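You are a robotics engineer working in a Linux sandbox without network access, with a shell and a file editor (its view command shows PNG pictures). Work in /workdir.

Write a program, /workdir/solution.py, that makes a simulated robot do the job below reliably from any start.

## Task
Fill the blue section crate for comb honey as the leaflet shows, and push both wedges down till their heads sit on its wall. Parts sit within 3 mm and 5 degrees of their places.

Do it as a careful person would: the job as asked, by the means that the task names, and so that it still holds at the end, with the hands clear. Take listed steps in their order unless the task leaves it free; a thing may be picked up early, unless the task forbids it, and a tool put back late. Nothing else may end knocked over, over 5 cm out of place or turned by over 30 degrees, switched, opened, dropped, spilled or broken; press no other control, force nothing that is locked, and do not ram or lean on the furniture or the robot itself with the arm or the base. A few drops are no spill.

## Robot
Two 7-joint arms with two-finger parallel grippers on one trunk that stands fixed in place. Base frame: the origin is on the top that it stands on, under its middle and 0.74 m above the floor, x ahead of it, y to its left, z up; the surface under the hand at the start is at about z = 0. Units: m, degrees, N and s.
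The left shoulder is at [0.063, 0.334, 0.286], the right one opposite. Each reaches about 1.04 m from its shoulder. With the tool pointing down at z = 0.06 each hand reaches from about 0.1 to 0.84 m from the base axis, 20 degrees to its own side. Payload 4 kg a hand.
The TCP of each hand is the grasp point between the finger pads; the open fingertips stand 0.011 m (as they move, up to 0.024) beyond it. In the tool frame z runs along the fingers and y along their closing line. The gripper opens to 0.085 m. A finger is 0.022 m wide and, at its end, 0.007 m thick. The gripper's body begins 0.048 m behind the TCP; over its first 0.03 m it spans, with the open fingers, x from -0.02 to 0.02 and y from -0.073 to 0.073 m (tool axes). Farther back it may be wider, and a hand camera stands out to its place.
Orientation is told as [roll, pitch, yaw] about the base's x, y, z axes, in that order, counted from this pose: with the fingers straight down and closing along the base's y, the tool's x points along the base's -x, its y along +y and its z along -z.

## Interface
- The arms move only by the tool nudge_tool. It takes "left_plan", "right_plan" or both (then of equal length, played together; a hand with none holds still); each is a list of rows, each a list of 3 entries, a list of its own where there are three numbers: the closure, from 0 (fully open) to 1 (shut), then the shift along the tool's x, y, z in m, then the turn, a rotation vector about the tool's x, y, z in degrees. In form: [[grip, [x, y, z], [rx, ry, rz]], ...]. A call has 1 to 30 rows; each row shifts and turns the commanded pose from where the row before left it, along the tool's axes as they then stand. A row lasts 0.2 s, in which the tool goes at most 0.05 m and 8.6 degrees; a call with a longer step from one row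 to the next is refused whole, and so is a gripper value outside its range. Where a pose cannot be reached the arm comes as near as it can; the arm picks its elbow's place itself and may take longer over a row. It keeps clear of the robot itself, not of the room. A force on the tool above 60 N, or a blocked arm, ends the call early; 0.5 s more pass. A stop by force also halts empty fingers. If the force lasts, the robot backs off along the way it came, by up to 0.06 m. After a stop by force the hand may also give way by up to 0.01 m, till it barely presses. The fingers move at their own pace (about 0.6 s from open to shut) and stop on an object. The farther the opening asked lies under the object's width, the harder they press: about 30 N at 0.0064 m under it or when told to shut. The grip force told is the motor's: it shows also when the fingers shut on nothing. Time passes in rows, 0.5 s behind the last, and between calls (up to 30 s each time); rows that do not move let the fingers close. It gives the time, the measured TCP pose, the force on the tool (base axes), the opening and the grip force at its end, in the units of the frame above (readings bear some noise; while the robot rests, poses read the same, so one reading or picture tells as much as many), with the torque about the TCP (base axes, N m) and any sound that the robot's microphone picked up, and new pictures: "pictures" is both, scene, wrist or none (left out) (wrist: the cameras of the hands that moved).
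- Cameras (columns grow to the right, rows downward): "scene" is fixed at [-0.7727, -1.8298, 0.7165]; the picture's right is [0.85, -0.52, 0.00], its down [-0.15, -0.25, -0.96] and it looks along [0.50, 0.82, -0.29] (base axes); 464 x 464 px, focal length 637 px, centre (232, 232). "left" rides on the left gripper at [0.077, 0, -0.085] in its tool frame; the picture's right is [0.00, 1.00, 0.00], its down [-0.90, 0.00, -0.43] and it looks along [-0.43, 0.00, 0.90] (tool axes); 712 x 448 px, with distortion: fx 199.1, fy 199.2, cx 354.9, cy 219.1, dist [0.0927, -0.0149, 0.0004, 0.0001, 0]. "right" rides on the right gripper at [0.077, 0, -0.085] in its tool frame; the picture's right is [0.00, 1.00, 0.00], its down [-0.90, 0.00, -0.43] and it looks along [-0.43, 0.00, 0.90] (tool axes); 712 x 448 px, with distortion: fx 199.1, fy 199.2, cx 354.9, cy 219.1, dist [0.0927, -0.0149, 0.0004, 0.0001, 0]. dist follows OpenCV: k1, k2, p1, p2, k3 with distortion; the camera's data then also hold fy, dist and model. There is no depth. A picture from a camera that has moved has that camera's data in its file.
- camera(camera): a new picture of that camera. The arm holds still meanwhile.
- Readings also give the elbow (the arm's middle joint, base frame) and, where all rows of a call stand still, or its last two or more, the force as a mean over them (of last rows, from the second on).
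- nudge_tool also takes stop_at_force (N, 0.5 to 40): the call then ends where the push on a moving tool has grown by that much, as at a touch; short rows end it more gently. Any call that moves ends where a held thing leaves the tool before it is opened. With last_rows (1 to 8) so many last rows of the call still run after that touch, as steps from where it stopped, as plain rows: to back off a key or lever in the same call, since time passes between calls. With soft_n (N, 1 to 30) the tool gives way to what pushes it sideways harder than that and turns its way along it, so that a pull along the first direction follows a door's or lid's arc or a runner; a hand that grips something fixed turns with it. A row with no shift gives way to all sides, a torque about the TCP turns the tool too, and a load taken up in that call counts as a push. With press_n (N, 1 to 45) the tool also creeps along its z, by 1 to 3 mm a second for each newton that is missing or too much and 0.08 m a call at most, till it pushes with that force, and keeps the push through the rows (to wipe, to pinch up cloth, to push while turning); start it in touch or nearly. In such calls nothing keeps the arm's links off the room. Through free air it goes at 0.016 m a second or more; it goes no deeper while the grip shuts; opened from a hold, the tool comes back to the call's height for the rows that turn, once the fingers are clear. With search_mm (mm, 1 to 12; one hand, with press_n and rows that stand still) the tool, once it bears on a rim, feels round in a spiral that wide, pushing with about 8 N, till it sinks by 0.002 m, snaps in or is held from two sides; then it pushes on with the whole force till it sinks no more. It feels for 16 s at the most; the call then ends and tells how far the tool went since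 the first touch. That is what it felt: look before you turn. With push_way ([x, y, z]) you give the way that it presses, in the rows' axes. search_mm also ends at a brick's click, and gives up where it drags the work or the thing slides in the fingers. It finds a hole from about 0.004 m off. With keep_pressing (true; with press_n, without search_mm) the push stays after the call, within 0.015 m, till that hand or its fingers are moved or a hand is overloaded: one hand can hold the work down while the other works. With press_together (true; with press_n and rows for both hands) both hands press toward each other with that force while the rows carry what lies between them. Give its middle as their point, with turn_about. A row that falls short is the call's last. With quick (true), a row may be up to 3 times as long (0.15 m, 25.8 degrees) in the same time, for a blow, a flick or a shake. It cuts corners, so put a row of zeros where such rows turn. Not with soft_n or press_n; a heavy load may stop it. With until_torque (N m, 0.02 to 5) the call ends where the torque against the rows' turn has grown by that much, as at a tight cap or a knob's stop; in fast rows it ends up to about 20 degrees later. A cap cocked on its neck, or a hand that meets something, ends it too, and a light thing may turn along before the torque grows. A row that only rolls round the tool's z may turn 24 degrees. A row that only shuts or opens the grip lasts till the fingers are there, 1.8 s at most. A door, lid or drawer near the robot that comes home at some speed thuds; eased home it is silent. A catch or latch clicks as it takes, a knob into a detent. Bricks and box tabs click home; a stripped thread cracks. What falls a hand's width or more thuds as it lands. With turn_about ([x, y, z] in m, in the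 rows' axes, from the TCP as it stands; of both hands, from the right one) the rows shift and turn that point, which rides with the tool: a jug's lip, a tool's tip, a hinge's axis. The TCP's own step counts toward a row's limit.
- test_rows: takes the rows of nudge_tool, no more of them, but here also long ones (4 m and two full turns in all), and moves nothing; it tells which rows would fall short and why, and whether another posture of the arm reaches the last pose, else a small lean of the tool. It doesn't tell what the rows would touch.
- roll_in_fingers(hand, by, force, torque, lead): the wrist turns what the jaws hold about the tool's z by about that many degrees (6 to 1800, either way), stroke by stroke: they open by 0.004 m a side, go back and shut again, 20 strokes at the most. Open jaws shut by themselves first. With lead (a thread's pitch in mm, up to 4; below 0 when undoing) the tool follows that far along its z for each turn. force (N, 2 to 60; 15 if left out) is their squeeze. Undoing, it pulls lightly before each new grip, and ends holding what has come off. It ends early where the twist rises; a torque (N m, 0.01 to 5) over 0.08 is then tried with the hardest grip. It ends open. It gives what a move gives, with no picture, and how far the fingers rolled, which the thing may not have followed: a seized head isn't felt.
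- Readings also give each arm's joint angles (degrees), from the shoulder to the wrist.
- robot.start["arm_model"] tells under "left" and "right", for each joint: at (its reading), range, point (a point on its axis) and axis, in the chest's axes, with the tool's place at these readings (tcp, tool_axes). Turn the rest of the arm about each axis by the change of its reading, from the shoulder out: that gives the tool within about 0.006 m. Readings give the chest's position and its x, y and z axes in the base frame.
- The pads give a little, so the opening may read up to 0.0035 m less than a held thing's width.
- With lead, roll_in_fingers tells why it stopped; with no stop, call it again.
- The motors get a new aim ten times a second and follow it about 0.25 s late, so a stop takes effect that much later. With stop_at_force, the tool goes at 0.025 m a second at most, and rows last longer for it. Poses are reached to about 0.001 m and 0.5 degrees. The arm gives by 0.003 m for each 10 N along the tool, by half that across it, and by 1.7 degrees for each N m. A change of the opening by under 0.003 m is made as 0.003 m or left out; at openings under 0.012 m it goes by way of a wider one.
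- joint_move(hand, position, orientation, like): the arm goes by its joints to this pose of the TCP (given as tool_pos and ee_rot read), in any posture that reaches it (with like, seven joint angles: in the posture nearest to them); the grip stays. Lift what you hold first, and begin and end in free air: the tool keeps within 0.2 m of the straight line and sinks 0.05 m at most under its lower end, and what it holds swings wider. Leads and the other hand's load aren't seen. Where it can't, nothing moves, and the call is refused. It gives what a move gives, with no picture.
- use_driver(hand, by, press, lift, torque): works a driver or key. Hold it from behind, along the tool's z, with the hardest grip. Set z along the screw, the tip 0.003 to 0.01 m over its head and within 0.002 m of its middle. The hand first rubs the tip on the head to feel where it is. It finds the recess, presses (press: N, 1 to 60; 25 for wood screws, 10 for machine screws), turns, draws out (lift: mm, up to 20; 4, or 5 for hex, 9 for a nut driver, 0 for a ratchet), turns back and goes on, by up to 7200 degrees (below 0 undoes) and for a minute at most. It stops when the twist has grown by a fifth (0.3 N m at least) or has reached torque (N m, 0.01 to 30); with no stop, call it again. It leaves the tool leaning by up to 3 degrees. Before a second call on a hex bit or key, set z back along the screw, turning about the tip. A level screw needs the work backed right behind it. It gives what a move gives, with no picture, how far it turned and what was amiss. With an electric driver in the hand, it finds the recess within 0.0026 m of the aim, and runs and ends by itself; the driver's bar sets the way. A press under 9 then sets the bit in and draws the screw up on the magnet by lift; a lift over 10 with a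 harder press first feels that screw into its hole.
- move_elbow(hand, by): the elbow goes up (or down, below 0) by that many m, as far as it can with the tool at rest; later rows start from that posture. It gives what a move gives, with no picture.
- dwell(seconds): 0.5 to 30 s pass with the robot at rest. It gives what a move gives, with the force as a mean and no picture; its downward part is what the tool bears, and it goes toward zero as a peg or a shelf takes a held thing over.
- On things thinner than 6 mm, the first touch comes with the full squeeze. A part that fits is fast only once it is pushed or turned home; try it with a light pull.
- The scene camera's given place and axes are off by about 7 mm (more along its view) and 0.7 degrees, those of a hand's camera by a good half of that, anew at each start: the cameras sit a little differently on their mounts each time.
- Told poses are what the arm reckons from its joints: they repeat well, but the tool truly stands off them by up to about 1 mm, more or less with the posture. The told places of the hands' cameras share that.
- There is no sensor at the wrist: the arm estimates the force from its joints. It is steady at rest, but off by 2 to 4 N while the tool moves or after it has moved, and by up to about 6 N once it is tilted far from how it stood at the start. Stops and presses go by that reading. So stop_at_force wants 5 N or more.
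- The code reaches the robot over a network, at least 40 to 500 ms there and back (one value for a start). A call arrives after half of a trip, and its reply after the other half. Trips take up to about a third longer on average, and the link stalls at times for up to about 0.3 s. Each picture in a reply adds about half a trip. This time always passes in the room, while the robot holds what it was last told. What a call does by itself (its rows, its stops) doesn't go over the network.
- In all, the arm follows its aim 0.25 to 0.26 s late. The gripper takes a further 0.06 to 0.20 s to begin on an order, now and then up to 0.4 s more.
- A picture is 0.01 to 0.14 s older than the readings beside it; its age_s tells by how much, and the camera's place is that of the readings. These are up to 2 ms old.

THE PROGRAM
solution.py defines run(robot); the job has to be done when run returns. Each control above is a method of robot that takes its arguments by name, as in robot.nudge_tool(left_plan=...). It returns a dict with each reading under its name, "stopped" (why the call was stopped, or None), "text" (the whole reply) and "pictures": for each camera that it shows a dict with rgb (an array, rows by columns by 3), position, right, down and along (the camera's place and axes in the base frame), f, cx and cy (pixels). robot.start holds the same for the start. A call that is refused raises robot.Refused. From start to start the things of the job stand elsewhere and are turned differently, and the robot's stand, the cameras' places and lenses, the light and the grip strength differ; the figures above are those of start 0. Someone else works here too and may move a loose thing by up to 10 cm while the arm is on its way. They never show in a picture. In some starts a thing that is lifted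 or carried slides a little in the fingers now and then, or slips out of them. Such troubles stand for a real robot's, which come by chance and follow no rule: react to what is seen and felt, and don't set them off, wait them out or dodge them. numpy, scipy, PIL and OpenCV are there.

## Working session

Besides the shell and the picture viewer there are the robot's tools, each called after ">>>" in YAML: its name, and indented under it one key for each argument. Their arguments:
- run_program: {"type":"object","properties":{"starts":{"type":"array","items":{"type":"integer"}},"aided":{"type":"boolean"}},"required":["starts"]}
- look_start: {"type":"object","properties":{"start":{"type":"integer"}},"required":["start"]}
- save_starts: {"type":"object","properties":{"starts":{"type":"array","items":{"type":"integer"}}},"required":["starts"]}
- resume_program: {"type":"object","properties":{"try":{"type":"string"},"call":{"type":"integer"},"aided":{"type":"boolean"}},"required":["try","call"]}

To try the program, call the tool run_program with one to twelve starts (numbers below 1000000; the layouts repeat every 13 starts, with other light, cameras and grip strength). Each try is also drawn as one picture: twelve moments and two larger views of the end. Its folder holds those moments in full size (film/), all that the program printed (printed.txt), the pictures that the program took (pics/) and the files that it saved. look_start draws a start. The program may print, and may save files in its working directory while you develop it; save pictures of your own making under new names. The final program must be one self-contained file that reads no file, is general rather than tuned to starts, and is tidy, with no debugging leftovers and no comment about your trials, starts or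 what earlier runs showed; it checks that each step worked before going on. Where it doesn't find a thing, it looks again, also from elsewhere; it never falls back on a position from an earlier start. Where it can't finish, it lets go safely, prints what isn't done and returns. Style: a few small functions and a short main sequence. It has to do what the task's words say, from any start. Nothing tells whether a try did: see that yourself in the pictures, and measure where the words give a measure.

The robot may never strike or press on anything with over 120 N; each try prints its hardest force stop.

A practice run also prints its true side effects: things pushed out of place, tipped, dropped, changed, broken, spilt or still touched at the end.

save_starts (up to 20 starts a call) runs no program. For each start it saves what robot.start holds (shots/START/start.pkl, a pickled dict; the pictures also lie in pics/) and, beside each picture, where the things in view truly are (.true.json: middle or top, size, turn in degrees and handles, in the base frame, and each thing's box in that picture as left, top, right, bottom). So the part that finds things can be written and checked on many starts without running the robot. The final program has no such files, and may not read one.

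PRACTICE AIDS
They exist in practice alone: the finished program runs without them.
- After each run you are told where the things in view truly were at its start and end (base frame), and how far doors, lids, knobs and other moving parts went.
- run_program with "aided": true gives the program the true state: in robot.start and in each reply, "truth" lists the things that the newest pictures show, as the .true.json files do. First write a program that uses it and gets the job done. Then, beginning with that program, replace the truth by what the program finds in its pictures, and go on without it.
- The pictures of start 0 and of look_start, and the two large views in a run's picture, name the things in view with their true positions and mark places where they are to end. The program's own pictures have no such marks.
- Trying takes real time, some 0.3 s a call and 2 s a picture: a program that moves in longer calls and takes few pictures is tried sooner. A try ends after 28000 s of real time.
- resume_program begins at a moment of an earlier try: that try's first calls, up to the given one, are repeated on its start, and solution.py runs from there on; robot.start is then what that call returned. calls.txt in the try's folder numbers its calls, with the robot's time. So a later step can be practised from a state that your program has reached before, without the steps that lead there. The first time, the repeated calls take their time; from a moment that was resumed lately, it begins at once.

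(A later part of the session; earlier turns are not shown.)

```bash
cd /workdir; cat src/d_pictures.py src/e_fitting.py src/ea_finding.py
```

```text
# ---------------------------------------------------------------- pictures

BENCH_SHADE = (-0.09, -0.19, 4.7)


def ramp(x, low, high):
    return np.clip((x - low) / (high - low), 0, 1)


def shades(rgb):
    """For each pixel the logarithms of red over green, of blue over green and of its brightness."""
    r, g, b = np.log(cv2.GaussianBlur(rgb, (0, 0), 0.7) + 6).transpose(2, 0, 1)
    return np.dstack([r - g, b - g, np.maximum(r, g)])


def colour_maps(rgb, cast):
    """How much each pixel looks like each material, from 0 to 1."""
    u, v, light = (shades(rgb) - cast).astype(np.float32).transpose(2, 0, 1)
    lit = ramp(light + v.clip(0), 3.2, 3.6)
    bright = ramp(light, min(5.05, 5.47 - cast[2]), min(5.35, 5.54 - cast[2]))
    pale = bright * ramp(u, -0.14, -0.08) * ramp(u, 0.24, 0.16) * ramp(v, -0.45, -0.35)
    greenish = ramp(u, 0.04, 0) * ramp(u, -0.36, -0.28) * ramp(v, -0.03, -0.08) * ramp(v, -0.42, -0.34)
    like_bench = ramp(np.abs(u - BENCH_SHADE[0]), 0.08, 0.06) * ramp(np.abs(v - BENCH_SHADE[1]), 0.08, 0.06)
    shaded_pale = ramp(u + 0.1 * bright, 0.01, 0.07) * ramp(u + 0.2 * v, 0.25, 0.17) * ramp(v, -0.08, -0.15)
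    return {"greenish": greenish * ramp(light, 5.45, 5.35) * lit,
            "bench": like_bench * (1 - bright) * lit,
            "wood": ramp(u, 0.12, 0.2) * ramp(u, 0.5, 0.42) * ramp(v, -0.3, -0.42) * lit,
            "floor": ramp(u, 0.05, 0.1) * ramp(u, 0.34, 0.28) * ramp(v, -0.32, -0.26) * ramp(light, 5.2, 5.0) * lit,
            "blue": ramp(u, -0.1, -0.25) * ramp(v, 0.08, 0.22),
            "pale": pale,
            "cream": np.maximum(pale, shaded_pale * lit),
            "green": ramp(u, -0.1, -0.25) * ramp(v, -0.36, -0.48),
            "orange": ramp(u, 0.36, 0.48) * ramp(v, -0.25, -0.38),
            "brown": ramp(u + 0.12 * bright, 0.18, 0.26) * ramp(v - 0.08 * bright, -0.25, -0.36)}


class Lens:
    """A camera's projection."""

    def __init__(self, picture):
        self.focal = np.array([picture["f"], picture.get("fy", picture["f"])])
        self.centre = np.array([picture["cx"], picture["cy"]]) - 0.5
        self.distortion = np.array(picture.get("dist", np.zeros(5)), float)
        self.size = picture["rgb"].shape[1::-1]
        coarse = np.stack(np.meshgrid(*(np.arange(1.5, n, 4) for n in self.size)), -1)
        flat = cv2.undistortPoints(((coarse - self.centre) / self.focal).reshape(-1, 1, 2), np.eye(3), self.distortion)
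        self.rays = unit(np.dstack([flat.reshape(coarse.shape), np.ones(coarse.shape[:2])]))

    def pixels(self, local):
        """Pixels of points given in the camera's axes; far off the picture where they are not in front."""
        x, y = np.moveaxis(local[..., :2] / np.maximum(local[..., 2:], 1e-4), -1, 0)
        k1, k2, p1, p2 = self.distortion[:4]
        r = x * x + y * y
        gain = 1 + k1 * r + k2 * r * r
        bent = np.stack([x * gain + 2 * p1 * x * y + p2 * (r + 2 * x * x),
                         y * gain + 2 * p2 * x * y + p1 * (r + 2 * y * y)], -1)
        return np.where((r < 4.5)[..., None], bent * self.focal + self.centre, -1000)


def told_frame(picture):
    frame = np.eye(4)
    frame[:3] = np.array([picture[k] for k in ("right", "down", "along", "position")]).T
    frame[:3, :3] = Rotation.from_matrix(frame[:3, :3]).as_matrix()
    return frame


class Camera:
    """A camera, its colour cast, and where it sits: in its hand's tool axes, or in the room."""

    def __init__(self, picture, carrier):
        self.lens, self.cast, self.mount = Lens(picture), np.zeros(3), inv(carrier) @ told_frame(picture)


class View:
    """A picture, where it was taken from, and which of its pixels the robot doesn't cover."""

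    def __init__(self, camera, rgb, carrier, rods=(), own_hand=None, other_hands=()):
        self.camera, self.lens, self.carrier, self.other_hands = camera, camera.lens, carrier, list(other_hands)
        self.rgb = rgb.astype(np.float32)
        rays = self.lens.rays.reshape(-1, 3)
        covered = np.zeros(len(rays), bool)
        if own_hand:
            covered |= own_hand.blocks_way(camera.mount[:3, 3], apply(camera.mount, rays))
        for a, b, radius in rods:
            balls = apply(inv(self.frame), np.linspace(a, b, int(2 * norm(np.subtract(a, b)) / radius) + 2))
            along = (rays @ balls.T).clip(0)
            covered |= (norm(balls) ** 2 - along ** 2 < radius ** 2).any(1)
        free = cv2.erode((~covered).reshape(self.lens.rays.shape[:2]).astype(np.float32), np.ones((3, 3)))
        self.free = cv2.resize(free, self.lens.size)

    @property
    def frame(self):
        return self.carrier @ self.camera.mount

    @cached_property
    def maps(self):
        shares = colour_maps(self.rgb, self.camera.cast)
        return {material: np.uint8(255 * share * self.free) for material, share in shares.items()}

    def project(self, points):
        return self.lens.pixels(apply(inv(self.frame), points))

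    def shows(self, material, points):
        """How much the picture looks like a material at a two-dimensional array of points."""
        return sample(self.maps[material], self.project(points)) / np.float32(255)


def sample(image, pixels):
    """Picture values at a two-dimensional array of pixels; 0 outside."""
    return cv2.remap(image, pixels.astype(np.float32), None, cv2.INTER_LINEAR)


def plane(z, step, centre=(0.3, 0.0), half=(0.7, 1.1)):
    x, y = (np.arange(c - h, c + h, step) for c, h in zip(centre, half))
    return np.stack(np.broadcast_arrays(x[:, None], y[None, :], z), -1)


def find_bench(views):
    """The bench, as the strip of its colour with the wooden wall behind it and the floor before it."""
    grid = plane(0.0, 0.012)
    seen = {name: np.max([view.shows(name, grid) for view in views], 0) > 0.7 for name in ("greenish", "wood", "floor")}
    bench = ndimage.binary_opening(seen["greenish"], np.ones((2, 2)))
    cells = [grid[mask][:, :2] for mask in (bench, seen["wood"] & ~bench, seen["floor"] & ~bench)]
    in_room = np.array([v.frame[:2, 3] for v in views] + [s[:2] for s in SHOULDER.values()])
    leeway = [0.05] * len(views) + [0.085] * len(SHOULDER)
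    bins, width, wide, narrow = np.arange(-1.6, 1.6, 0.005), round(BENCH_WIDTH / 0.005), 40, 6
    front = np.arange(wide, len(bins) - width - wide)
    back, best = front + width, []
    for angle in np.radians(np.arange(0, 360, 1.0)):
        normal = np.array([np.cos(angle), np.sin(angle)])
        b, w, f = (np.r_[0, np.cumsum(np.histogram(c @ normal, bins)[0])] for c in cells)
        edge = b - w - f
        sharp = sum(s * (edge[i + narrow] - 2 * edge[i] + edge[i - narrow]) for s, i in ((1, front), (-1, back)))
        sides = w[back + wide] - w[back] + f[front] - f[front - wide] - f[back + wide] + f[back]
        score = (2 * (b[back] - b[front]) + 4 * sharp + sides) * (bins[back] > (in_room @ normal + leeway).max())
        best.append((score.max(), np.degrees(angle), bins[back[score.argmax()]]))
    _, angle, distance = max(best)
    return Bench(pose(yaw=angle) @ pose(distance, yaw=180))


def balance(camera, views, bench):
    """Takes a camera's colour cast from how the bench looks in its views."""
    strip = apply(bench.frame, plane(0.0, 0.01, (0.5, 0), (0.17, 1.2)))
    own = [view for view in views if view.camera is camera]
    seen = [sample(shades(view.rgb), view.project(strip))[view.shows("greenish", strip) > 0.9] for view in own]
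    camera.cast = np.median(np.vstack([*seen, BENCH_SHADE]), 0) - BENCH_SHADE
    for view in own:
        del view.maps


def chart(bench, views, things):
    """Notes where the bench is bare. Leaflets stand neither there nor where a known thing does."""
    grid = plane(0.0, CHART_STEP, (BENCH_WIDTH / 2, 0), (BENCH_WIDTH / 2, CHART_REACH))
    cells, depth = apply(bench.frame, grid), grid[..., 0]
    free = ndimage.binary_opening(np.max([view.shows("bench", cells) for view in views], 0) > 0.7, np.ones((3, 3)))
    bench.bare = ndimage.distance_transform_edt(free) * CHART_STEP
    for thing in things:
        free |= thing.shape.distance(apply(inv(thing.pose), cells)) < 0.015
    for post in (*SHOULDER.values(), 0):
        free |= norm((cells - post)[..., :2]) < 0.065
    feet = np.where(free & (depth > LEAFLET_FEET[0] - MM), depth + CHART_STEP, np.inf).min(0).clip(*LEAFLET_FEET)
    bench.stations, bench.feet = grid[0, :, 1], ndimage.maximum_filter1d(feet, 11)

# ---------------------------------------------------------------- fitting shapes to pictures

def slack(x, y, z, roll, pitch, yaw):
    """How far a pose is likely to be off, from mm and degrees, as the stiffness that holds it."""
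    return np.diag(np.r_[np.array([x, y, z]) * MM, np.radians([roll, pitch, yaw])] ** -2)


def seen_from(T, stiffness):
    """A slack in the axes of a pose."""
    axes = block_diag(T[:3, :3], T[:3, :3])
    return axes.T @ stiffness @ axes


STANDING, FALLEN = slack(20, 20, 1, 0.2, 0.2, 10), slack(10, 10, 10, 8, 8, 8)
SEATED, FIXED = slack(2, 2, 2, 0.2, 0.2, 1), slack(*[0.001] * 6)
RAW_MOUNT, TURNED_MOUNT = slack(4, 4, 4, 0.4, 0.4, 0.4), slack(0.2, 0.2, 0.2, 0.4, 0.4, 0.4)
KNOWN_MOUNT, OTHER_ARM = slack(0.2, 0.2, 0.2, 0.12, 0.12, 0.12), slack(0.8, 0.8, 0.8, 0.15, 0.15, 0.15)
BLURS = (5, 2.5, 1.3, 0.8)


def in_sight(view, points, things):
    """Which of the points the view shows, with these things about."""
    eye = view.frame[:3, 3]
    shown = sample(view.free, view.project(points)[None])[0] > 0.99
    points = points + 0.6 * MM * unit(eye - points)
    for shape, T in [(thing.shape, thing.pose) for thing in things] + view.other_hands:
        near = shown & (rod_distance(apply(T, shape.middle[None]), eye, points, shape.radius) < 0)
        shown[near] = ~shape.blocks_way(apply(inv(T), eye[None])[0], apply(inv(T), points[near]))
    return shown


class Trace:
    """The picture's edges across a thing's own, and how the thing's move there as it or the camera moves."""

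    def __init__(self, view, thing, things, reach):
        self.view, self.thing = view, thing
        to_camera = inv(view.frame) @ thing.pose
        distance = norm(apply(to_camera, thing.shape.middle[None])[0])
        points, directions = thing.shape.creases(0.003 if distance < 1.3 * view.lens.focal[0] * MM else 0.006)
        grazed = thing.shape.distance(points + 0.006 * unit(inv(to_camera)[:3, 3] - points)) < 0.6 * MM
        shown = in_sight(view, apply(thing.pose, points), things) & ~grazed
        self.points, self.directions = points[shown], directions[shown]
        self.count = len(self.points)
        if not self.count:
            return
        local = apply(to_camera, self.points)
        self.pixels = view.lens.pixels(local)
        flow = np.stack([view.lens.pixels(local + 1e-5 * axis) - self.pixels for axis in np.eye(3)], -1) / 1e-5
        along = np.einsum("nij,nj->ni", flow, self.directions @ to_camera[:3, :3].T)
        self.weight = np.minimum(norm(along) * 0.002, 1)
        along = unit(along)
        self.across = along[:, ::-1] * (1, -1)
        rate = np.einsum("ni,nij->nj", self.across, flow)
        own, carried = rate @ to_camera[:3, :3], -rate @ view.camera.mount[:3, :3].T
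        self.rates = np.c_[own, np.cross(self.points, own), carried, np.cross(apply(view.camera.mount, local), carried)]
        steps = np.arange(-reach - 1, reach + 1.1, 0.5)
        line = self.pixels[:, None] + steps[:, None] * self.across[:, None]
        strip = np.mean([sample(view.rgb, line + k * along[:, None]) for k in (-2, -1, 0, 1, 2)], 0)
        change = norm(strip[:, 2:] - strip[:, :-2])
        before, here, after = change[:, :-2], change[:, 1:-1], change[:, 2:]
        contrast = here / (norm(strip[:, 2:-2]) + 60)
        self.strength = ((here > before) & (here >= after)) * ramp(contrast, 0.015, 0.08)
        self.offsets = steps[2:-2] + 0.25 * (after - before) / np.maximum(2 * here - before - after, 1e-6)

    def pull(self, motion, blur):
        """For each point, how far across its edge seems to lie, and how surely."""
        fits = self.strength * np.exp(-0.5 * ((self.offsets - (self.rates @ motion)[:, None]) / blur) ** 2)
        total = fits.sum(1)
        return (fits * self.offsets).sum(1) / (total + 1e-9), total / (total + 0.15) * self.weight


def fit(views, slacks, others=(), mount_slack=KNOWN_MOUNT, blurs=BLURS):
    """Moves the things in slacks, and the cameras on their mounts, till their edges lie on those in the views."""
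    things, cameras = list(slacks), list(dict.fromkeys(view.camera for view in views))
    stiffness = block_diag(*slacks.values(), *[mount_slack] * len(cameras))
    unknowns = dict(zip(things + cameras, np.arange(len(stiffness)).reshape(-1, 6)))
    moved = np.zeros(len(stiffness))
    for blur in blurs:
        traces = [Trace(view, thing, [*things, *others], round(2.5 * blur) + 1) for view in views for thing in things]
        traces = [t for t in traces if t.count]
        columns = [np.r_[unknowns[t.thing], unknowns[t.view.camera]] for t in traces]
        motion = 0 * moved
        for share in np.linspace(1, 0.6, 8):
            matrix, push = stiffness.copy(), -stiffness @ moved
            for trace, own in zip(traces, columns):
                offset, sure = trace.pull(motion[own], blur * share)
                weighted = trace.rates.T * sure / (0.6 + blur * share) ** 2
                matrix[np.ix_(own, own)] += weighted @ trace.rates
                push[own] += weighted @ offset
            motion = np.linalg.solve(matrix, push)
        moved += motion
        steps = [twist(v) for v in motion.reshape(-1, 6)]
        for thing, step in zip(things, steps):
            thing.pose = thing.pose @ step
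        for camera, step in zip(cameras, steps[len(things):]):
            camera.mount = step @ camera.mount


def support(views, thing, others):
    """The share of a thing's edges in view that the pictures show."""
    traces = [Trace(view, thing, [thing, *others], 2) for view in views]
    found = sum(trace.pull(np.zeros(12), 0.5)[1].sum() for trace in traces if trace.count)
    return found / (sum(trace.weight.sum() for trace in traces if trace.count) + 5)


def examine(views, slacks, others, mount_slack=KNOWN_MOUNT, blurs=BLURS):
    """Fits the things and tells each one's support. The cameras' mounts stay as they were."""
    mounts = {view.camera: view.camera.mount for view in views}
    fit(views, slacks, others, mount_slack, blurs)
    shares = [support(views, thing, [t for t in (*slacks, *others) if t is not thing]) for thing in slacks]
    for camera, mount in mounts.items():
        camera.mount = mount
    return shares


def best_fit(views, guesses, others, mount_slack, least=2):
    """Fits guess after guess till one's first thing is well supported, and gives that support and the guess's things.

    A guess is things with their slacks, and the blurs to use.
    The farther from the first guess, the better a fit has to be."""
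    tried, expected = [], None
    for slacks, blurs in guesses:
        thing = next(iter(slacks))
        expected = expected if tried else thing.middle
        shares = examine(views, slacks, others, mount_slack, blurs)
        doubt = 0.05 * bool(tried) + 0.1 * ramp(norm(thing.middle - expected), 0.005, 0.02)
        tried.append((sum(shares) - doubt, shares[0], *slacks))
        best = max(tried, key=lambda entry: entry[0])
        if len(tried) >= least and best[1] > 0.65:
            break
    return best[1:]


def around(thing):
    """Guesses for a thing that rests about where it is thought to."""
    thing = thing.levelled()
    yield {replace(thing): seen_from(thing.pose, SEATED)}, BLURS[2:]
    for x, y in (0, 0), (0, 0.008), (0, -0.008), (0.008, 0), (-0.008, 0):
        yield {replace(thing, pose=thing.pose @ pose(x, y)): seen_from(thing.pose, STANDING)}, BLURS
    if thing.kind in PARTS:
        yield {replace(thing): FALLEN}, BLURS


def calibrate(camera, views):
    """Corrects where a hand's camera sits, by the open fingers' pads in its pictures."""
    view = View(camera, np.mean([v.rgb for v in views if v.camera is camera], 0), np.eye(4))
    pads, told, tried = Thing("open pads", np.eye(4)), camera.mount, []
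    for shift in product((-0.004, 0, 0.004), repeat=3):
        camera.mount = pose(*shift) @ told
        fit([view], {pads: FIXED}, (), RAW_MOUNT, (8, *BLURS))
        tried.append((support([view], pads, ()), camera.mount))
    camera.mount = max(tried, key=lambda entry: entry[0])[1]

# ---------------------------------------------------------------- finding things

GRID, VOXEL = 0.004, 0.005
SEEN, PLAINLY_SEEN = 0.5, 0.6
# The material a thing is told by, the height of its foot, and the height above that at which it shows best.
SIGNS = {"crate": ("blue", 0, 0.05), "section": ("pale", 0, 0.107), "separator": ("orange", 0.01, 0.06),
         "follower": ("green", 0.01, 0.07), "wedge": ("orange", 0.01, 0.078), "wedge rack": ("brown", 0, 0.008)}


def slice_map(views, material, grid):
    """How much the views agree that there is this material at each point of the grid."""
    seen, total = 0, 0.2
    for view in views:
        pixels = view.project(grid)
        weight = np.minimum(1, view.lens.focal[0] * 2 * MM / norm(grid - view.frame[:3, 3])) ** 2
        seen += weight * sample(view.maps[material], pixels) / 255
        total += weight * sample(view.free, pixels)
    return (seen / total).astype(np.float32)


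def candidates(views, kind, bench, centre, radius):
    """Poses at which the colours suggest a thing of this kind, the likeliest first."""
    material, foot, height = SIGNS[kind]
    shape = SHAPES[kind]
    grid = plane(foot + height, GRID, centre, (radius + 0.13,) * 2)
    evidence = slice_map(views, material, grid)
    reach = GRID * (int(shape.high[0] / GRID) + 14.5)
    patch = plane(height, GRID, (GRID / 2,) * 2, (reach,) * 2)
    scores, yaws = [], np.arange(0, 180, 5)
    for yaw in yaws:
        distance = shape.distance(apply(pose(yaw=-yaw), patch))
        inside, outside = ramp(distance, GRID, 0), ramp(distance, 0.006, 0.012) * (distance < 0.03)
        scores.append(cv2.filter2D(evidence, -1, inside / inside.sum() - 0.7 * outside / outside.sum()))
    depth = bench.depth(grid)
    best = np.max(scores, 0) * (depth > 0.18) * (depth < BENCH_WIDTH + 0.03) * (norm(grid[..., :2] - centre) < radius)
    peaks = np.argwhere((best == ndimage.maximum_filter(best, 9)) & (best > 0.05))
    for i, j in sorted(peaks, key=lambda cell: -best[tuple(cell)]):
        yield pose(*grid[i, j, :2], foot, yaw=yaws[np.argmax([s[i, j] for s in scores])])


def vacant(thing, things):
    """Whether no like thing among these, or among their contents, takes up the space that this one would."""
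    things = [*things, *(Thing(part.kind, holder.pose @ part.pose) for holder in things for part in holder.contents)]
    low, high = thing.shape.low, thing.shape.high
    space = apply(thing.pose, np.array(list(product(*np.linspace(low, high, 8)[1:-1].T))))
    shared = (apply(inv(taken.pose), space) for taken in things if taken.kind == thing.kind)
    return sum(((points > low) & (points < high)).all(1).mean() for points in shared) < 0.1


def find(views, model, count, others, bench, centre):
    """Up to so many more things like the model that stand round a centre, and whose edges the views show."""
    tried, found = [], []
    least = SEEN - 0.05 if model.kind == "separator" else SEEN + 0.05  # Its slots hardly show from afar.
    guesses = (T for T in candidates(views, model.kind, bench, centre, 0.6)
               if all(apart(T, thing.pose)[0] > 0.03 for thing in others))
    for guess in islice(guesses, count + 3):
        for flip in (0, 180) if model.kind == "crate" else (0,):
            tried.append(best_fit(views, around(replace(model, pose=guess @ pose(yaw=flip))), others, TURNED_MOUNT))
        if sum(share > 0.65 for share, _ in tried) > count - (count == 1):
            break
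    for share, thing in sorted(tried, key=lambda entry: -entry[0]):
        stands = abs(thing.pose[2, 3] - SIGNS[thing.kind][1]) < 0.006
        if share > least and stands and vacant(thing, [*others, *found]):
            found.append(thing)
    return found[:count]


def wedges_in(rack, views, others):
    """The wedges that stand in the rack. Their heads sit off its middle, away from the side that overhangs."""
    wedges = [Thing("wedge", rack.pose @ pose(x, 0, 0.01)) for x in (-0.035, 0.035)]
    shares = examine(views, {rack: STANDING, **dict.fromkeys(wedges, STANDING)}, others)
    wedges = [wedge for wedge, share in zip(wedges, shares[1:]) if share > PLAINLY_SEEN and vacant(wedge, others)]
    if sum(between(rack.pose, wedge.pose)[1] for wedge in wedges) < 0:
        for wedge in wedges:
            wedge.pose = wedge.pose @ pose(yaw=180)
    return wedges


def rack_under(separator, follower):
    """The rack in which the two boards stand, if they do."""
    across = follower.pose[:3, 3] - separator.pose[:3, 3]
    if abs(norm(across) - 0.05) < 0.006 and min(separator.pose[2, 2], follower.pose[2, 2]) > 0.99:
        along = separator.pose[:2, 0] * np.sign(across @ separator.pose[:3, 1])
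        middle = separator.pose[:2, 3] + across[:2] / 2
        return Thing("board rack", pose(*middle, yaw=np.degrees(np.arctan2(along[1], along[0]))))


def plain_bench(view, room):
    """Which pixels should show the bare bench."""
    eye, rays = view.frame[:3, 3], view.lens.rays @ view.frame[:3, :3].T
    ends = eye - eye[2] * rays / np.minimum(rays[..., 2:], -0.01)
    plain = (room.bench.gap(ends + MM * UP) > 0) & (room.bench.depth(ends) < BENCH_WIDTH)
    for thing in room.things:
        local = inv(thing.pose)
        plain[plain] = ~thing.shape.blocks_way(apply(local, eye[None])[0], apply(local, ends[plain]))
    return cv2.resize(plain.astype(np.float32), view.lens.size)


def oddness(views, kind, room, centre, radius):
    """How much each free cell of the space round a centre looks like a part of this kind, and not like the bench."""
    material = {"section": "cream", "separator": "brown"}.get(kind, SIGNS[kind][0])
    for view in views:
        unexpected = 0.65 + 0.35 * plain_bench(view, room)
        view.maps["odd"] = view.maps[material] * unexpected - 1.5 * np.float32(view.maps["bench"])
    grids = (plane(z, VOXEL, centre, (radius, radius)) for z in np.arange(-VOXEL, 0.22, VOXEL))
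    return np.dstack([np.where(room.gap(grid) > -MM, slice_map(views, "odd", grid), -0.5) for grid in grids])


def tumbles(views, kind, room, centre, radius):
    """Poses, however turned, at which the colours suggest a fallen part.

    Random poses climb towards them, and the worse half drops out after each stage."""
    shape, random = SHAPES[kind], np.random.default_rng(len(views))
    field, origin = oddness(views, kind, room, centre, radius), np.r_[np.subtract(centre, radius), -VOXEL]
    cloud = random.uniform(shape.low - 0.015, shape.high + 0.015, (30000, 3))
    inner = random.choice(shape.surface(0.008), 200)
    outer = random.choice(cloud[np.abs(shape.distance(cloud) - 0.011) < 0.004], 200)
    points = np.vstack([inner, outer]) - inner.mean(0)
    chance = field.ravel().clip(1e-6).astype(float) ** 3
    poses, scores = np.tile(np.eye(4), (1600, 1, 1)), np.full(1600, -np.inf)
    poses[:, :3, :3] = Rotation.from_quat(random.normal(size=(1600, 4))).as_matrix()
    cells = random.choice(len(chance), 1600, p=chance / chance.sum())
    poses[:, :3, 3] = origin + VOXEL * np.transpose(np.unravel_index(cells, field.shape))
    for reach, rounds in (0.02, 12), (0.012, 18), (0.008, 30), (0.005, 40), (0.003, 40):
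        for _ in range(rounds):
            moves, size = poses.copy(), reach * random.random((len(poses), 1))
            shifts, turns = size * random.normal(size=(2, len(poses), 3))
            moves[:, :3, 3] += shifts
            moves[:, :3, :3] = moves[:, :3, :3] @ Rotation.from_rotvec(2 * turns / shape.radius).as_matrix()
            where = np.moveaxis(apply(moves, points) - origin, -1, 0) / VOXEL
            seen = ndimage.map_coordinates(field, where, order=1, cval=-0.5)
            new = seen[:, :200].mean(1) - 0.7 * seen[:, 200:].clip(0).mean(1)
            poses[new > scores], scores = moves[new > scores], np.maximum(new, scores)
        better = np.argsort(-scores)[:len(poses) // 2]
        poses, scores = poses[better], scores[better]
    poses = poses @ pose(*-inner.mean(0))
    while len(poses):
        yield poses[0]
        poses = poses[shape.distance(apply(inv(poses[0]) @ poses, shape.corners.reshape(-1, 3))).max(1) > 0.015]


def lookalikes(kind, T):
    """Poses at which a part fills nearly the same space."""
    turns = product((0,) if kind == "section" else (0, 180), (0, 90, 180, 270) if kind == "wedge" else (0,))
    return [T @ pose(z=-0.05 * (kind == "follower" and roll > 0)) @ turned(kind, roll=roll, yaw=yaw)
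            for roll, yaw in turns]


def resting(part, room):
    """Whether a part is in nothing, and lies on something known or as low as on the flat things about."""
    gaps = room.gap(part.points)
    return (gaps > -0.002).mean() > 0.75 and (gaps.min() < 0.006 or part.points[:, 2].min() < 0.05)


def find_fallen(views, kind, room, centre):
    """One more part of a kind that lies round a centre in any way, if the views show it."""
    tried = [(PLAINLY_SEEN, None)]
    for guess in islice(tumbles(views, kind, room, centre, 0.3), 6):
        for blurs in (8, *BLURS), BLURS[1:]:
            parts = [Thing(kind, T) for T in lookalikes(kind, guess)]
            shares = [examine(views, {part: FALLEN}, room.things, KNOWN_MOUNT, blurs)[0] for part in parts]
            share, part = max(shares), parts[np.argmax(shares)]
            guess = part.pose
            if resting(part, room) and vacant(part, room.things):
                tried.append((share, part.top_up()))
        if max(share for share, _ in tried) > 0.7:
            break
    return max(tried, key=lambda entry: entry[0])[1]
```

```bash
cd /workdir; cat src/f_robot.py
```

```text
# ---------------------------------------------------------------- moving and looking

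ROW_LIMIT = np.array([0.046, 8.0])
LIFT, BACK_OFF, GAPE, RELEASE = 0.11, 0.03, 0.011, 0.005


def straight(corners, step):
    """Poses along straight lines between the corners, a row apart."""
    poses = []
    for a, b in zip(corners, corners[1:]):
        count = int((apart(a, b) / (step, min(ROW_LIMIT[1], 400 * step))).max()) + 1
        poses += [a @ twist(between(a, b) * (i + 1) / count) for i in range(count)]
    return poses


class Arm:
    """One arm: its readings, the pose it was last told, and what it holds."""

    def __init__(self, robot, hand):
        self.robot, self.hand = robot, hand
        self.read(robot.start)
        self.aim, self.closure = self.tool, 0.0
        self.load = self.grasp = self.empty = self.dropped = None
        self.camera = Camera(robot.start["pictures"][hand], self.tool)
        self.free = View(self.camera, robot.start["pictures"][hand]["rgb"], self.tool, (), fingers(FULL_OPENING)).free

    def read(self, reply):
        position, angles, joints, self.opening, self.squeeze = (
            reply[f"{self.hand}_{name}"]
            for name in ("tool_pos", "ee_rot", "joint angles", "gripper_width", "finger_force"))
        self.tool, self.joints = pose(*position, *angles) @ DOWN, np.array(joints)

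    def points(self):
        """Points on the hand and on its load, in the tool's axes."""
        return np.vstack([hand_points(self.opening)] + ([self.load.points] if self.load else []))

    def held(self):
        """The load where it is in the room."""
        return Thing(self.load.kind, self.tool @ self.load.pose)

    def plan(self, poses):
        steps = [between(a, b) for a, b in zip([self.aim, *poses], poses)]
        return {f"{self.hand}_plan": [[self.closure, v[:3].tolist(), np.degrees(v[3:]).tolist()] for v in steps]}

    def arrived(self, reply, aim):
        """Takes in the reply to a move, and tells whether the tool got to its aim."""
        self.read(reply)
        there = not reply["stopped"] and (apart(aim, self.tool) < (0.012, 4)).all()
        self.aim = aim if there else self.tool
        self.check_hold()
        return there

    def check_hold(self):
        if self.load and self.opening < self.empty:
            self.dropped, self.load = self.held(), None
            raise Trouble(f"the {self.dropped.kind} slipped out")

    def follow(self, poses, **stops):
        """Moves through the poses, a row each. Tells whether a touch ended the move."""
        for i in range(0, len(poses), 30):
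            reply = self.robot.nudge_tool(pictures="none", **self.plan(poses[i:i + 30]), **stops)
            if not self.arrived(reply, poses[i:i + 30][-1]):
                if stops and reply["stopped"]:
                    return True
                raise Trouble(f"the {self.hand} arm stopped short: {reply['stopped']}")
        return False

    def move(self, goal):
        self.follow(straight([self.aim, goal], ROW_LIMIT[0]))

    def feel(self, goals, step=0.005, force=10):
        """Moves slowly through the goals, allowing for how far the arm is off its aim. Tells whether it met nothing."""
        allowance = inv(self.tool) @ self.aim
        return not self.follow(straight([self.aim, *(goal @ allowance for goal in goals)], step), stop_at_force=force)

    def grip(self, opening):
        self.closure = float(np.clip(1 - opening / FULL_OPENING, 0, 1))
        self.follow([self.aim])

    def take(self, part, grasp):
        """Shuts the fingers. Tells whether they hold something of the part's width."""
        self.grip(grasp.width - 0.008)
        if abs(self.opening - grasp.width) > min(0.004, grasp.width / 2):
            return False
        self.grasp, self.empty, self.dropped = grasp, min(self.opening - 0.002, max(grasp.width - 0.005, MM)), None
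        self.load = Thing(part.kind, aligned(inv(self.tool) @ part.pose, np.eye(3)[1], np.zeros(3)))
        self.load.pose[1, 3] = inv(grasp.pose)[1, 3]
        return True

    def release(self):
        """Opens the fingers a little and draws them off what they held."""
        away, self.load = self.held().pose[:3, :3] @ self.grasp.out if self.load else UP, None
        self.grip(self.opening + RELEASE)
        self.feel([pose(*BACK_OFF * away) @ self.tool])
        self.move(raised(self.aim, 0.05))

    def rise(self, height=0.15):
        """Goes straight up till hand and load are above a height."""
        self.feel([raised(self.tool, max(height - apply(self.tool, self.points())[:, 2].min(), 0))])

    def swing(self, joints):
        """Goes by the joints, in two halves where the tool's way bows much or the robot refuses it."""
        start, middle, goal = links(self.hand, np.linspace(self.joints, joints, 3))[2]
        ends = np.array([start[:3, 3], goal[:3, 3]])
        angles = Rotation.from_matrix((goal @ DOWN)[:3, :3]).as_euler("xyz", degrees=True)
        if norm(middle[:3, 3] - ends.mean(0)) < 0.12 and middle[2, 3] > ends[:, 2].min() - 0.025:
            with suppress(self.robot.Refused):
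                reply = self.robot.joint_move(hand=self.hand, position=ends[1].tolist(), orientation=angles.tolist(),
                                              like=joints.tolist())
                if not self.arrived(reply, goal):
                    raise Trouble(f"the {self.hand} arm stopped short: {reply['stopped']}")
                self.aim = self.tool
                return
        if np.abs(joints - self.joints).max() < 10:
            raise Trouble(f"the {self.hand} arm can't get there")
        self.swing((self.joints + joints) / 2)
        self.swing(joints)


def joint_line(corners, step):
    pieces = [np.linspace(a, b, int(np.abs(b - a).max() / step) + 2)[1:] for a, b in zip(corners, corners[1:])]
    return np.vstack(pieces)


def detours(hand, start, goal, level):
    """Postures to try on the way between two: above the ends, with the upper arm upright, then random ones.

    With level, the hand leans as it does at one of the ends and stays at about their height."""
    ends = links(hand, np.array([start, goal]))[2]
    for height in (0.02, 0.04, 0.08, 0.12, 0.18):
        yield from posture(hand, raised(ends, height))
    for end, lean in product((start, goal), (0.5, 0)):
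        yield end * (1, lean, 1, 1, 1, 1, 1)
    random = np.random.default_rng(0)
    for spread in np.linspace(0.2, 2, 500):
        joints = start + random.random() * (goal - start)
        shift, spin = spread * random.normal((0, 0, 0.04), 0.06), spread * random.normal(0, (0.15, 0.15, 0.6))
        tool = pose(*shift) @ links(hand, joints)[2][0] @ twist(np.r_[0, 0, 0, spin])
        if level:
            end = ends[random.integers(2)]
            R = tool[:2, :3] @ end[:2, :3].T
            yaw = np.degrees(np.arctan2(R[1, 0] - R[0, 1], R[0, 0] + R[1, 1]))
            tool = pose(*tool[:2, 3], ends[:, 2, 3].max() + 0.05 * random.random(), yaw=yaw) @ pose(*-end[:3, 3]) @ end
        yield posture(hand, tool, spread * random.normal(0, 8))[0]
        if spread > 0.5 and not level:
            yield joints + spread * random.normal(0, 15, 7)


def route(room, hand, start, goal, points, load=None, ease=1):
    """Postures from start to goal between which the arm keeps clear. Two trees grow till they meet.

    Near a tight end it keeps as clear as it is there. A load is carried low, level and away from the bench's edge;
    ease tells how strictly."""
    def gaps(joints):
        yield joint_room(joints)
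        tools = links(hand, joints)[2]
        if load:
            middle = apply(tools @ load.pose, load.shape.middle[None])[:, 0]
            yield -middle[:, 2]
            yield (tools @ load.pose)[:, 2, 2]
            yield BENCH_WIDTH - room.bench.depth(middle)
        yield room.thing_gap(tools, points)
        yield room.robot_gap(hand, joints, points)

    def clear(a, b):
        for joints in (joint_line([a, b], step) for step in (15, 2.5)):
            far = (np.abs(joints[:, None] - [start, goal]).max(-1) - 15).clip(0)
            for gap, end, (wanted, margin, growth) in zip(gaps(joints), at_ends, needs):
                if (gap < np.minimum(wanted, (end - margin + growth * far).min(1))).any():
                    return False
        return True

    def grown(tree, target):
        for branch in sorted(tree, key=lambda branch: norm(branch[-1] - target) + 20 * len(branch))[:3]:
            if clear(branch[-1], target):
                tree.append([*branch, target])
                return tree[-1]

    # For each gap: how much is wanted, how much less than at an end will do, and how that grows by the degree.
    care = [(1, 0.02 * ease, 0), (1, 0.01 * ease ** 2, 0), (0.15, 0.01 * ease, 0)] if load else []
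    needs = [(3, 1, 0), *care, (0.025, 0.002, 0.0005), (0.025, 0.002, 0.0005)]
    at_ends = list(gaps(np.array([start, goal])))
    if at_ends[-1][1] < (0.002 if load else 0.015):
        raise Trouble(f"no room for the {hand} arm")
    if clear(start, goal):
        return [start, goal]
    trees = [[start]], [[goal]]
    for via in detours(hand, start, goal, load and ease < 4):
        if np.isfinite(via).all() and clear(via, via):
            there, back = (grown(tree, via) for tree in trees)
            if there and back:
                corners = there + back[-2::-1]
                for i in range(len(corners) - 2, 0, -1):
                    if clear(corners[i - 1], corners[i + 1]):
                        del corners[i]
                return corners
    if load and ease < 16:
        return route(room, hand, start, goal, points, load, ease * 2.5)
    raise Trouble(f"no free way for the {hand} arm")


@lru_cache(None)
def lookout(hand, azimuth, radius, tilt, height):
    """A tool pose out from the shoulder that looks down, with the camera on the far side."""
    side = 1 if hand == "left" else -1
    return pose(*SHOULDER[hand][:2], yaw=side * azimuth) @ pose(radius, 0, height, pitch=-tilt) @ pose(yaw=180) @ DOWN


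class Cell:
    """The robot and what it knows of the bench."""

    def __init__(self, robot, steps):
        self.robot, self.steps, self.places = robot, steps, [place for group in steps for place in group]
        self.arms = {hand: Arm(robot, hand) for hand in HANDS}
        self.scene_camera = Camera(robot.start["pictures"]["scene"], np.eye(4))
        self.things, self.tries, self.rest, self.centre = [], [], {}, None
        self.start_views = [self.view(name, picture) for name, picture in robot.start["pictures"].items()]
        self.bench = find_bench(self.start_views)

    def view(self, name, picture):
        rods, hands = list(MAST), {hand: (fingers(round(arm.opening, 3)), arm.tool) for hand, arm in self.arms.items()}
        for hand, arm in self.arms.items():
            rods.append((SHOULDER[hand] * (1, 1, 0), SHOULDER[hand], LINK_RADIUS))
            rods += arm_rods(hand, arm.joints)[:2 if hand == name else 3]
        if name == "scene":
            rods = [rod for rod in rods if rod[0][2] < 0.8]
            return View(self.scene_camera, picture["rgb"], np.eye(4), rods, None, hands.values())
        arm = self.arms[name]
        return View(arm.camera, picture["rgb"], arm.tool, rods, hands[name][0], [hands[other(name)]])

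    def look(self, *arms):
        reply = self.robot.dwell(seconds=0.5)
        for arm in arms:
            arm.read(reply)
            arm.check_hold()
        return [self.view(arm.hand, self.robot.camera(camera=arm.hand)["pictures"][arm.hand]) for arm in arms]

    def room(self, hand):
        """What is in a hand's way."""
        arm = self.arms[other(hand)]
        return Room(self.bench, self.things + ([arm.held()] if arm.load else []), arm.joints)

    @property
    def crate(self):
        return next(thing for thing in self.things if thing.kind == "crate")

    def contents(self):
        return tuple(place.part for place in self.places if place.part)

    def pack(self, place, T):
        """Notes the pose, in the crate's axes, of the part in a place."""
        place.part = Thing(place.kind, T)
        self.crate.contents = self.contents()

    def unpack(self, place):
        """Counts the part in a place among the loose things again."""
        self.things.append(Thing(place.kind, self.crate.pose @ place.part.pose))
        place.part = None
        self.crate.contents = self.contents()

    def travel(self, arm, goal):
        """Takes the arm through free air to a posture."""
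        for joints in route(self.room(arm.hand), arm.hand, arm.joints, goal, arm.points(), arm.load)[1:]:
            arm.swing(joints)

    def clear_postures(self, hand, tools):
        """Those of the tool poses that an empty hand can take with room to spare, as postures."""
        room, points, joints = self.room(hand), hand_points(FULL_OPENING), posture(hand, tools)
        joints = joints[joint_room(joints) > 5]
        off_things = room.thing_gap(links(hand, joints)[2], points) > 0.04
        return joints[off_things & (room.robot_gap(hand, joints, points) > 0.03)]

    def park(self, arm, may_ask=True):
        """Takes an arm out of the other one's way. If that one blocks its own, it is parked first."""
        self.rest[arm.hand] = arm.joints
        tools = [lookout(arm.hand, azimuth, 0.3, 0, 0.34) for azimuth in (90, 75, 60, 45, 30, 105, 120, 15, 0)]
        for joints in self.clear_postures(arm.hand, tools)[:1]:
            self.rest[arm.hand] = joints
            try:
                if apart(links(arm.hand, joints)[2][0], arm.tool)[0] > 0.03:
                    self.travel(arm, joints)
            except Trouble:
                if not may_ask:
                    raise
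                self.park(self.arms[other(arm.hand)], False)
                self.park(arm, False)

    def lookouts(self, centre, radius, count):
        """Postures, by hand, from which the cameras best see the bench round a centre."""
        cells = plane(0.08, radius / 8, centre, (radius, radius)).reshape(-1, 3)
        depth = self.bench.depth(cells)
        cells = cells[(norm(cells[:, :2] - centre) < radius) & (depth > 0.2) & (depth < BENCH_WIDTH)]
        options = []
        for hand, arm in self.arms.items():
            tools = [lookout(hand, *spot) for spot in product(range(-120, 151, 30), (0.3, 0.45), (0, 20), (0.28, 0.33))]
            for joints in self.clear_postures(hand, tools):
                local = apply(inv(links(hand, joints)[2][0] @ arm.camera.mount), cells)
                shown = sample(arm.free, arm.camera.lens.pixels(local)[None])[0]
                options.append([hand, joints, shown * np.minimum(1, (0.35 / norm(local)) ** 2)])
        chosen, seen = {hand: [] for hand in HANDS}, 0
        for _ in range(min(count, len(options))):
            best = int(np.argmax([np.sqrt(seen + worth + 0.05).sum() for _, _, worth in options]))
            hand, joints, worth = options.pop(best)
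            chosen[hand].append(joints)
            seen = seen + worth
            for option in options:
                if option[0] == hand and abs(option[1][0] - joints[0]) < 5:
                    option[2] = option[2] / 2
        return chosen

    def survey(self, centre, radius, count):
        """New views of the bench round a centre."""
        views = []
        for hand, postures in self.lookouts(centre, radius, count).items():
            arm = self.arms[hand]
            for joints in sorted(postures, key=lambda joints: abs(joints[0] - arm.joints[0])):
                with suppress(Trouble):
                    self.travel(arm, joints)
                    if arm.closure:
                        arm.grip(FULL_OPENING)
                    views += self.look(arm)
            self.park(arm)
        return views

    def side_posts(self, arm, facing, stages):
        """Postures from which an arm's camera sees a face from the side, the best first.

        Each stage is a room to keep clear in and a target to see there."""
        target, random = stages[0][1], np.random.default_rng(0)
        tools = np.tile(np.eye(4), (40000, 1, 1))
        angles = random.uniform((0, 100, 0), (360, 180, 360), (len(tools), 3))
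        tools[:, :3, :3] = Rotation.from_euler("zyz", angles, degrees=True).as_matrix()
        tools[:, :3, 3] = target * (1, 1, 0) + random.uniform((-0.5, -0.5, 0.16), (0.5, 0.5, 0.34), (len(tools), 3))
        joints = posture(arm.hand, tools)
        tools, joints = tools[joint_room(joints) > 10], joints[joint_room(joints) > 10]
        frames, spread = tools @ arm.camera.mount, target + 0.08 * np.vstack([np.eye(3), -np.eye(3)])
        free = sample(arm.free, arm.camera.lens.pixels(apply(inv(frames), spread))).mean(1)
        distance, sight = norm(frames[:, :3, 3] - target), unit(frames[:, :3, 3] - target)
        worth = free ** 3 * (0.3 * norm(sight[:, :2]) + np.abs(sight @ facing)) / np.maximum(distance, 0.27)
        worth *= ramp(sight[:, 2], -0.2, 0.35) * (1 - np.abs(joints - arm.joints).max(1) / 600)
        for i in np.argsort(-worth)[:(worth > 0.3).sum()]:
            rays = [apply(inv(tools[i]), np.linspace(aim + 0.1 * sight[i], frames[i, :3, 3], 25)) for _, aim in stages]
            if all(room.robot_gap(arm.hand, joints[i], points)[0] > gap and room.thing_gap(tools[i], points)[0] > gap
                   for (room, _), ray in zip(stages, rays) for points, gap in ((arm.points(), 0.045), (ray, 0.01))):
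                yield joints[i]
```

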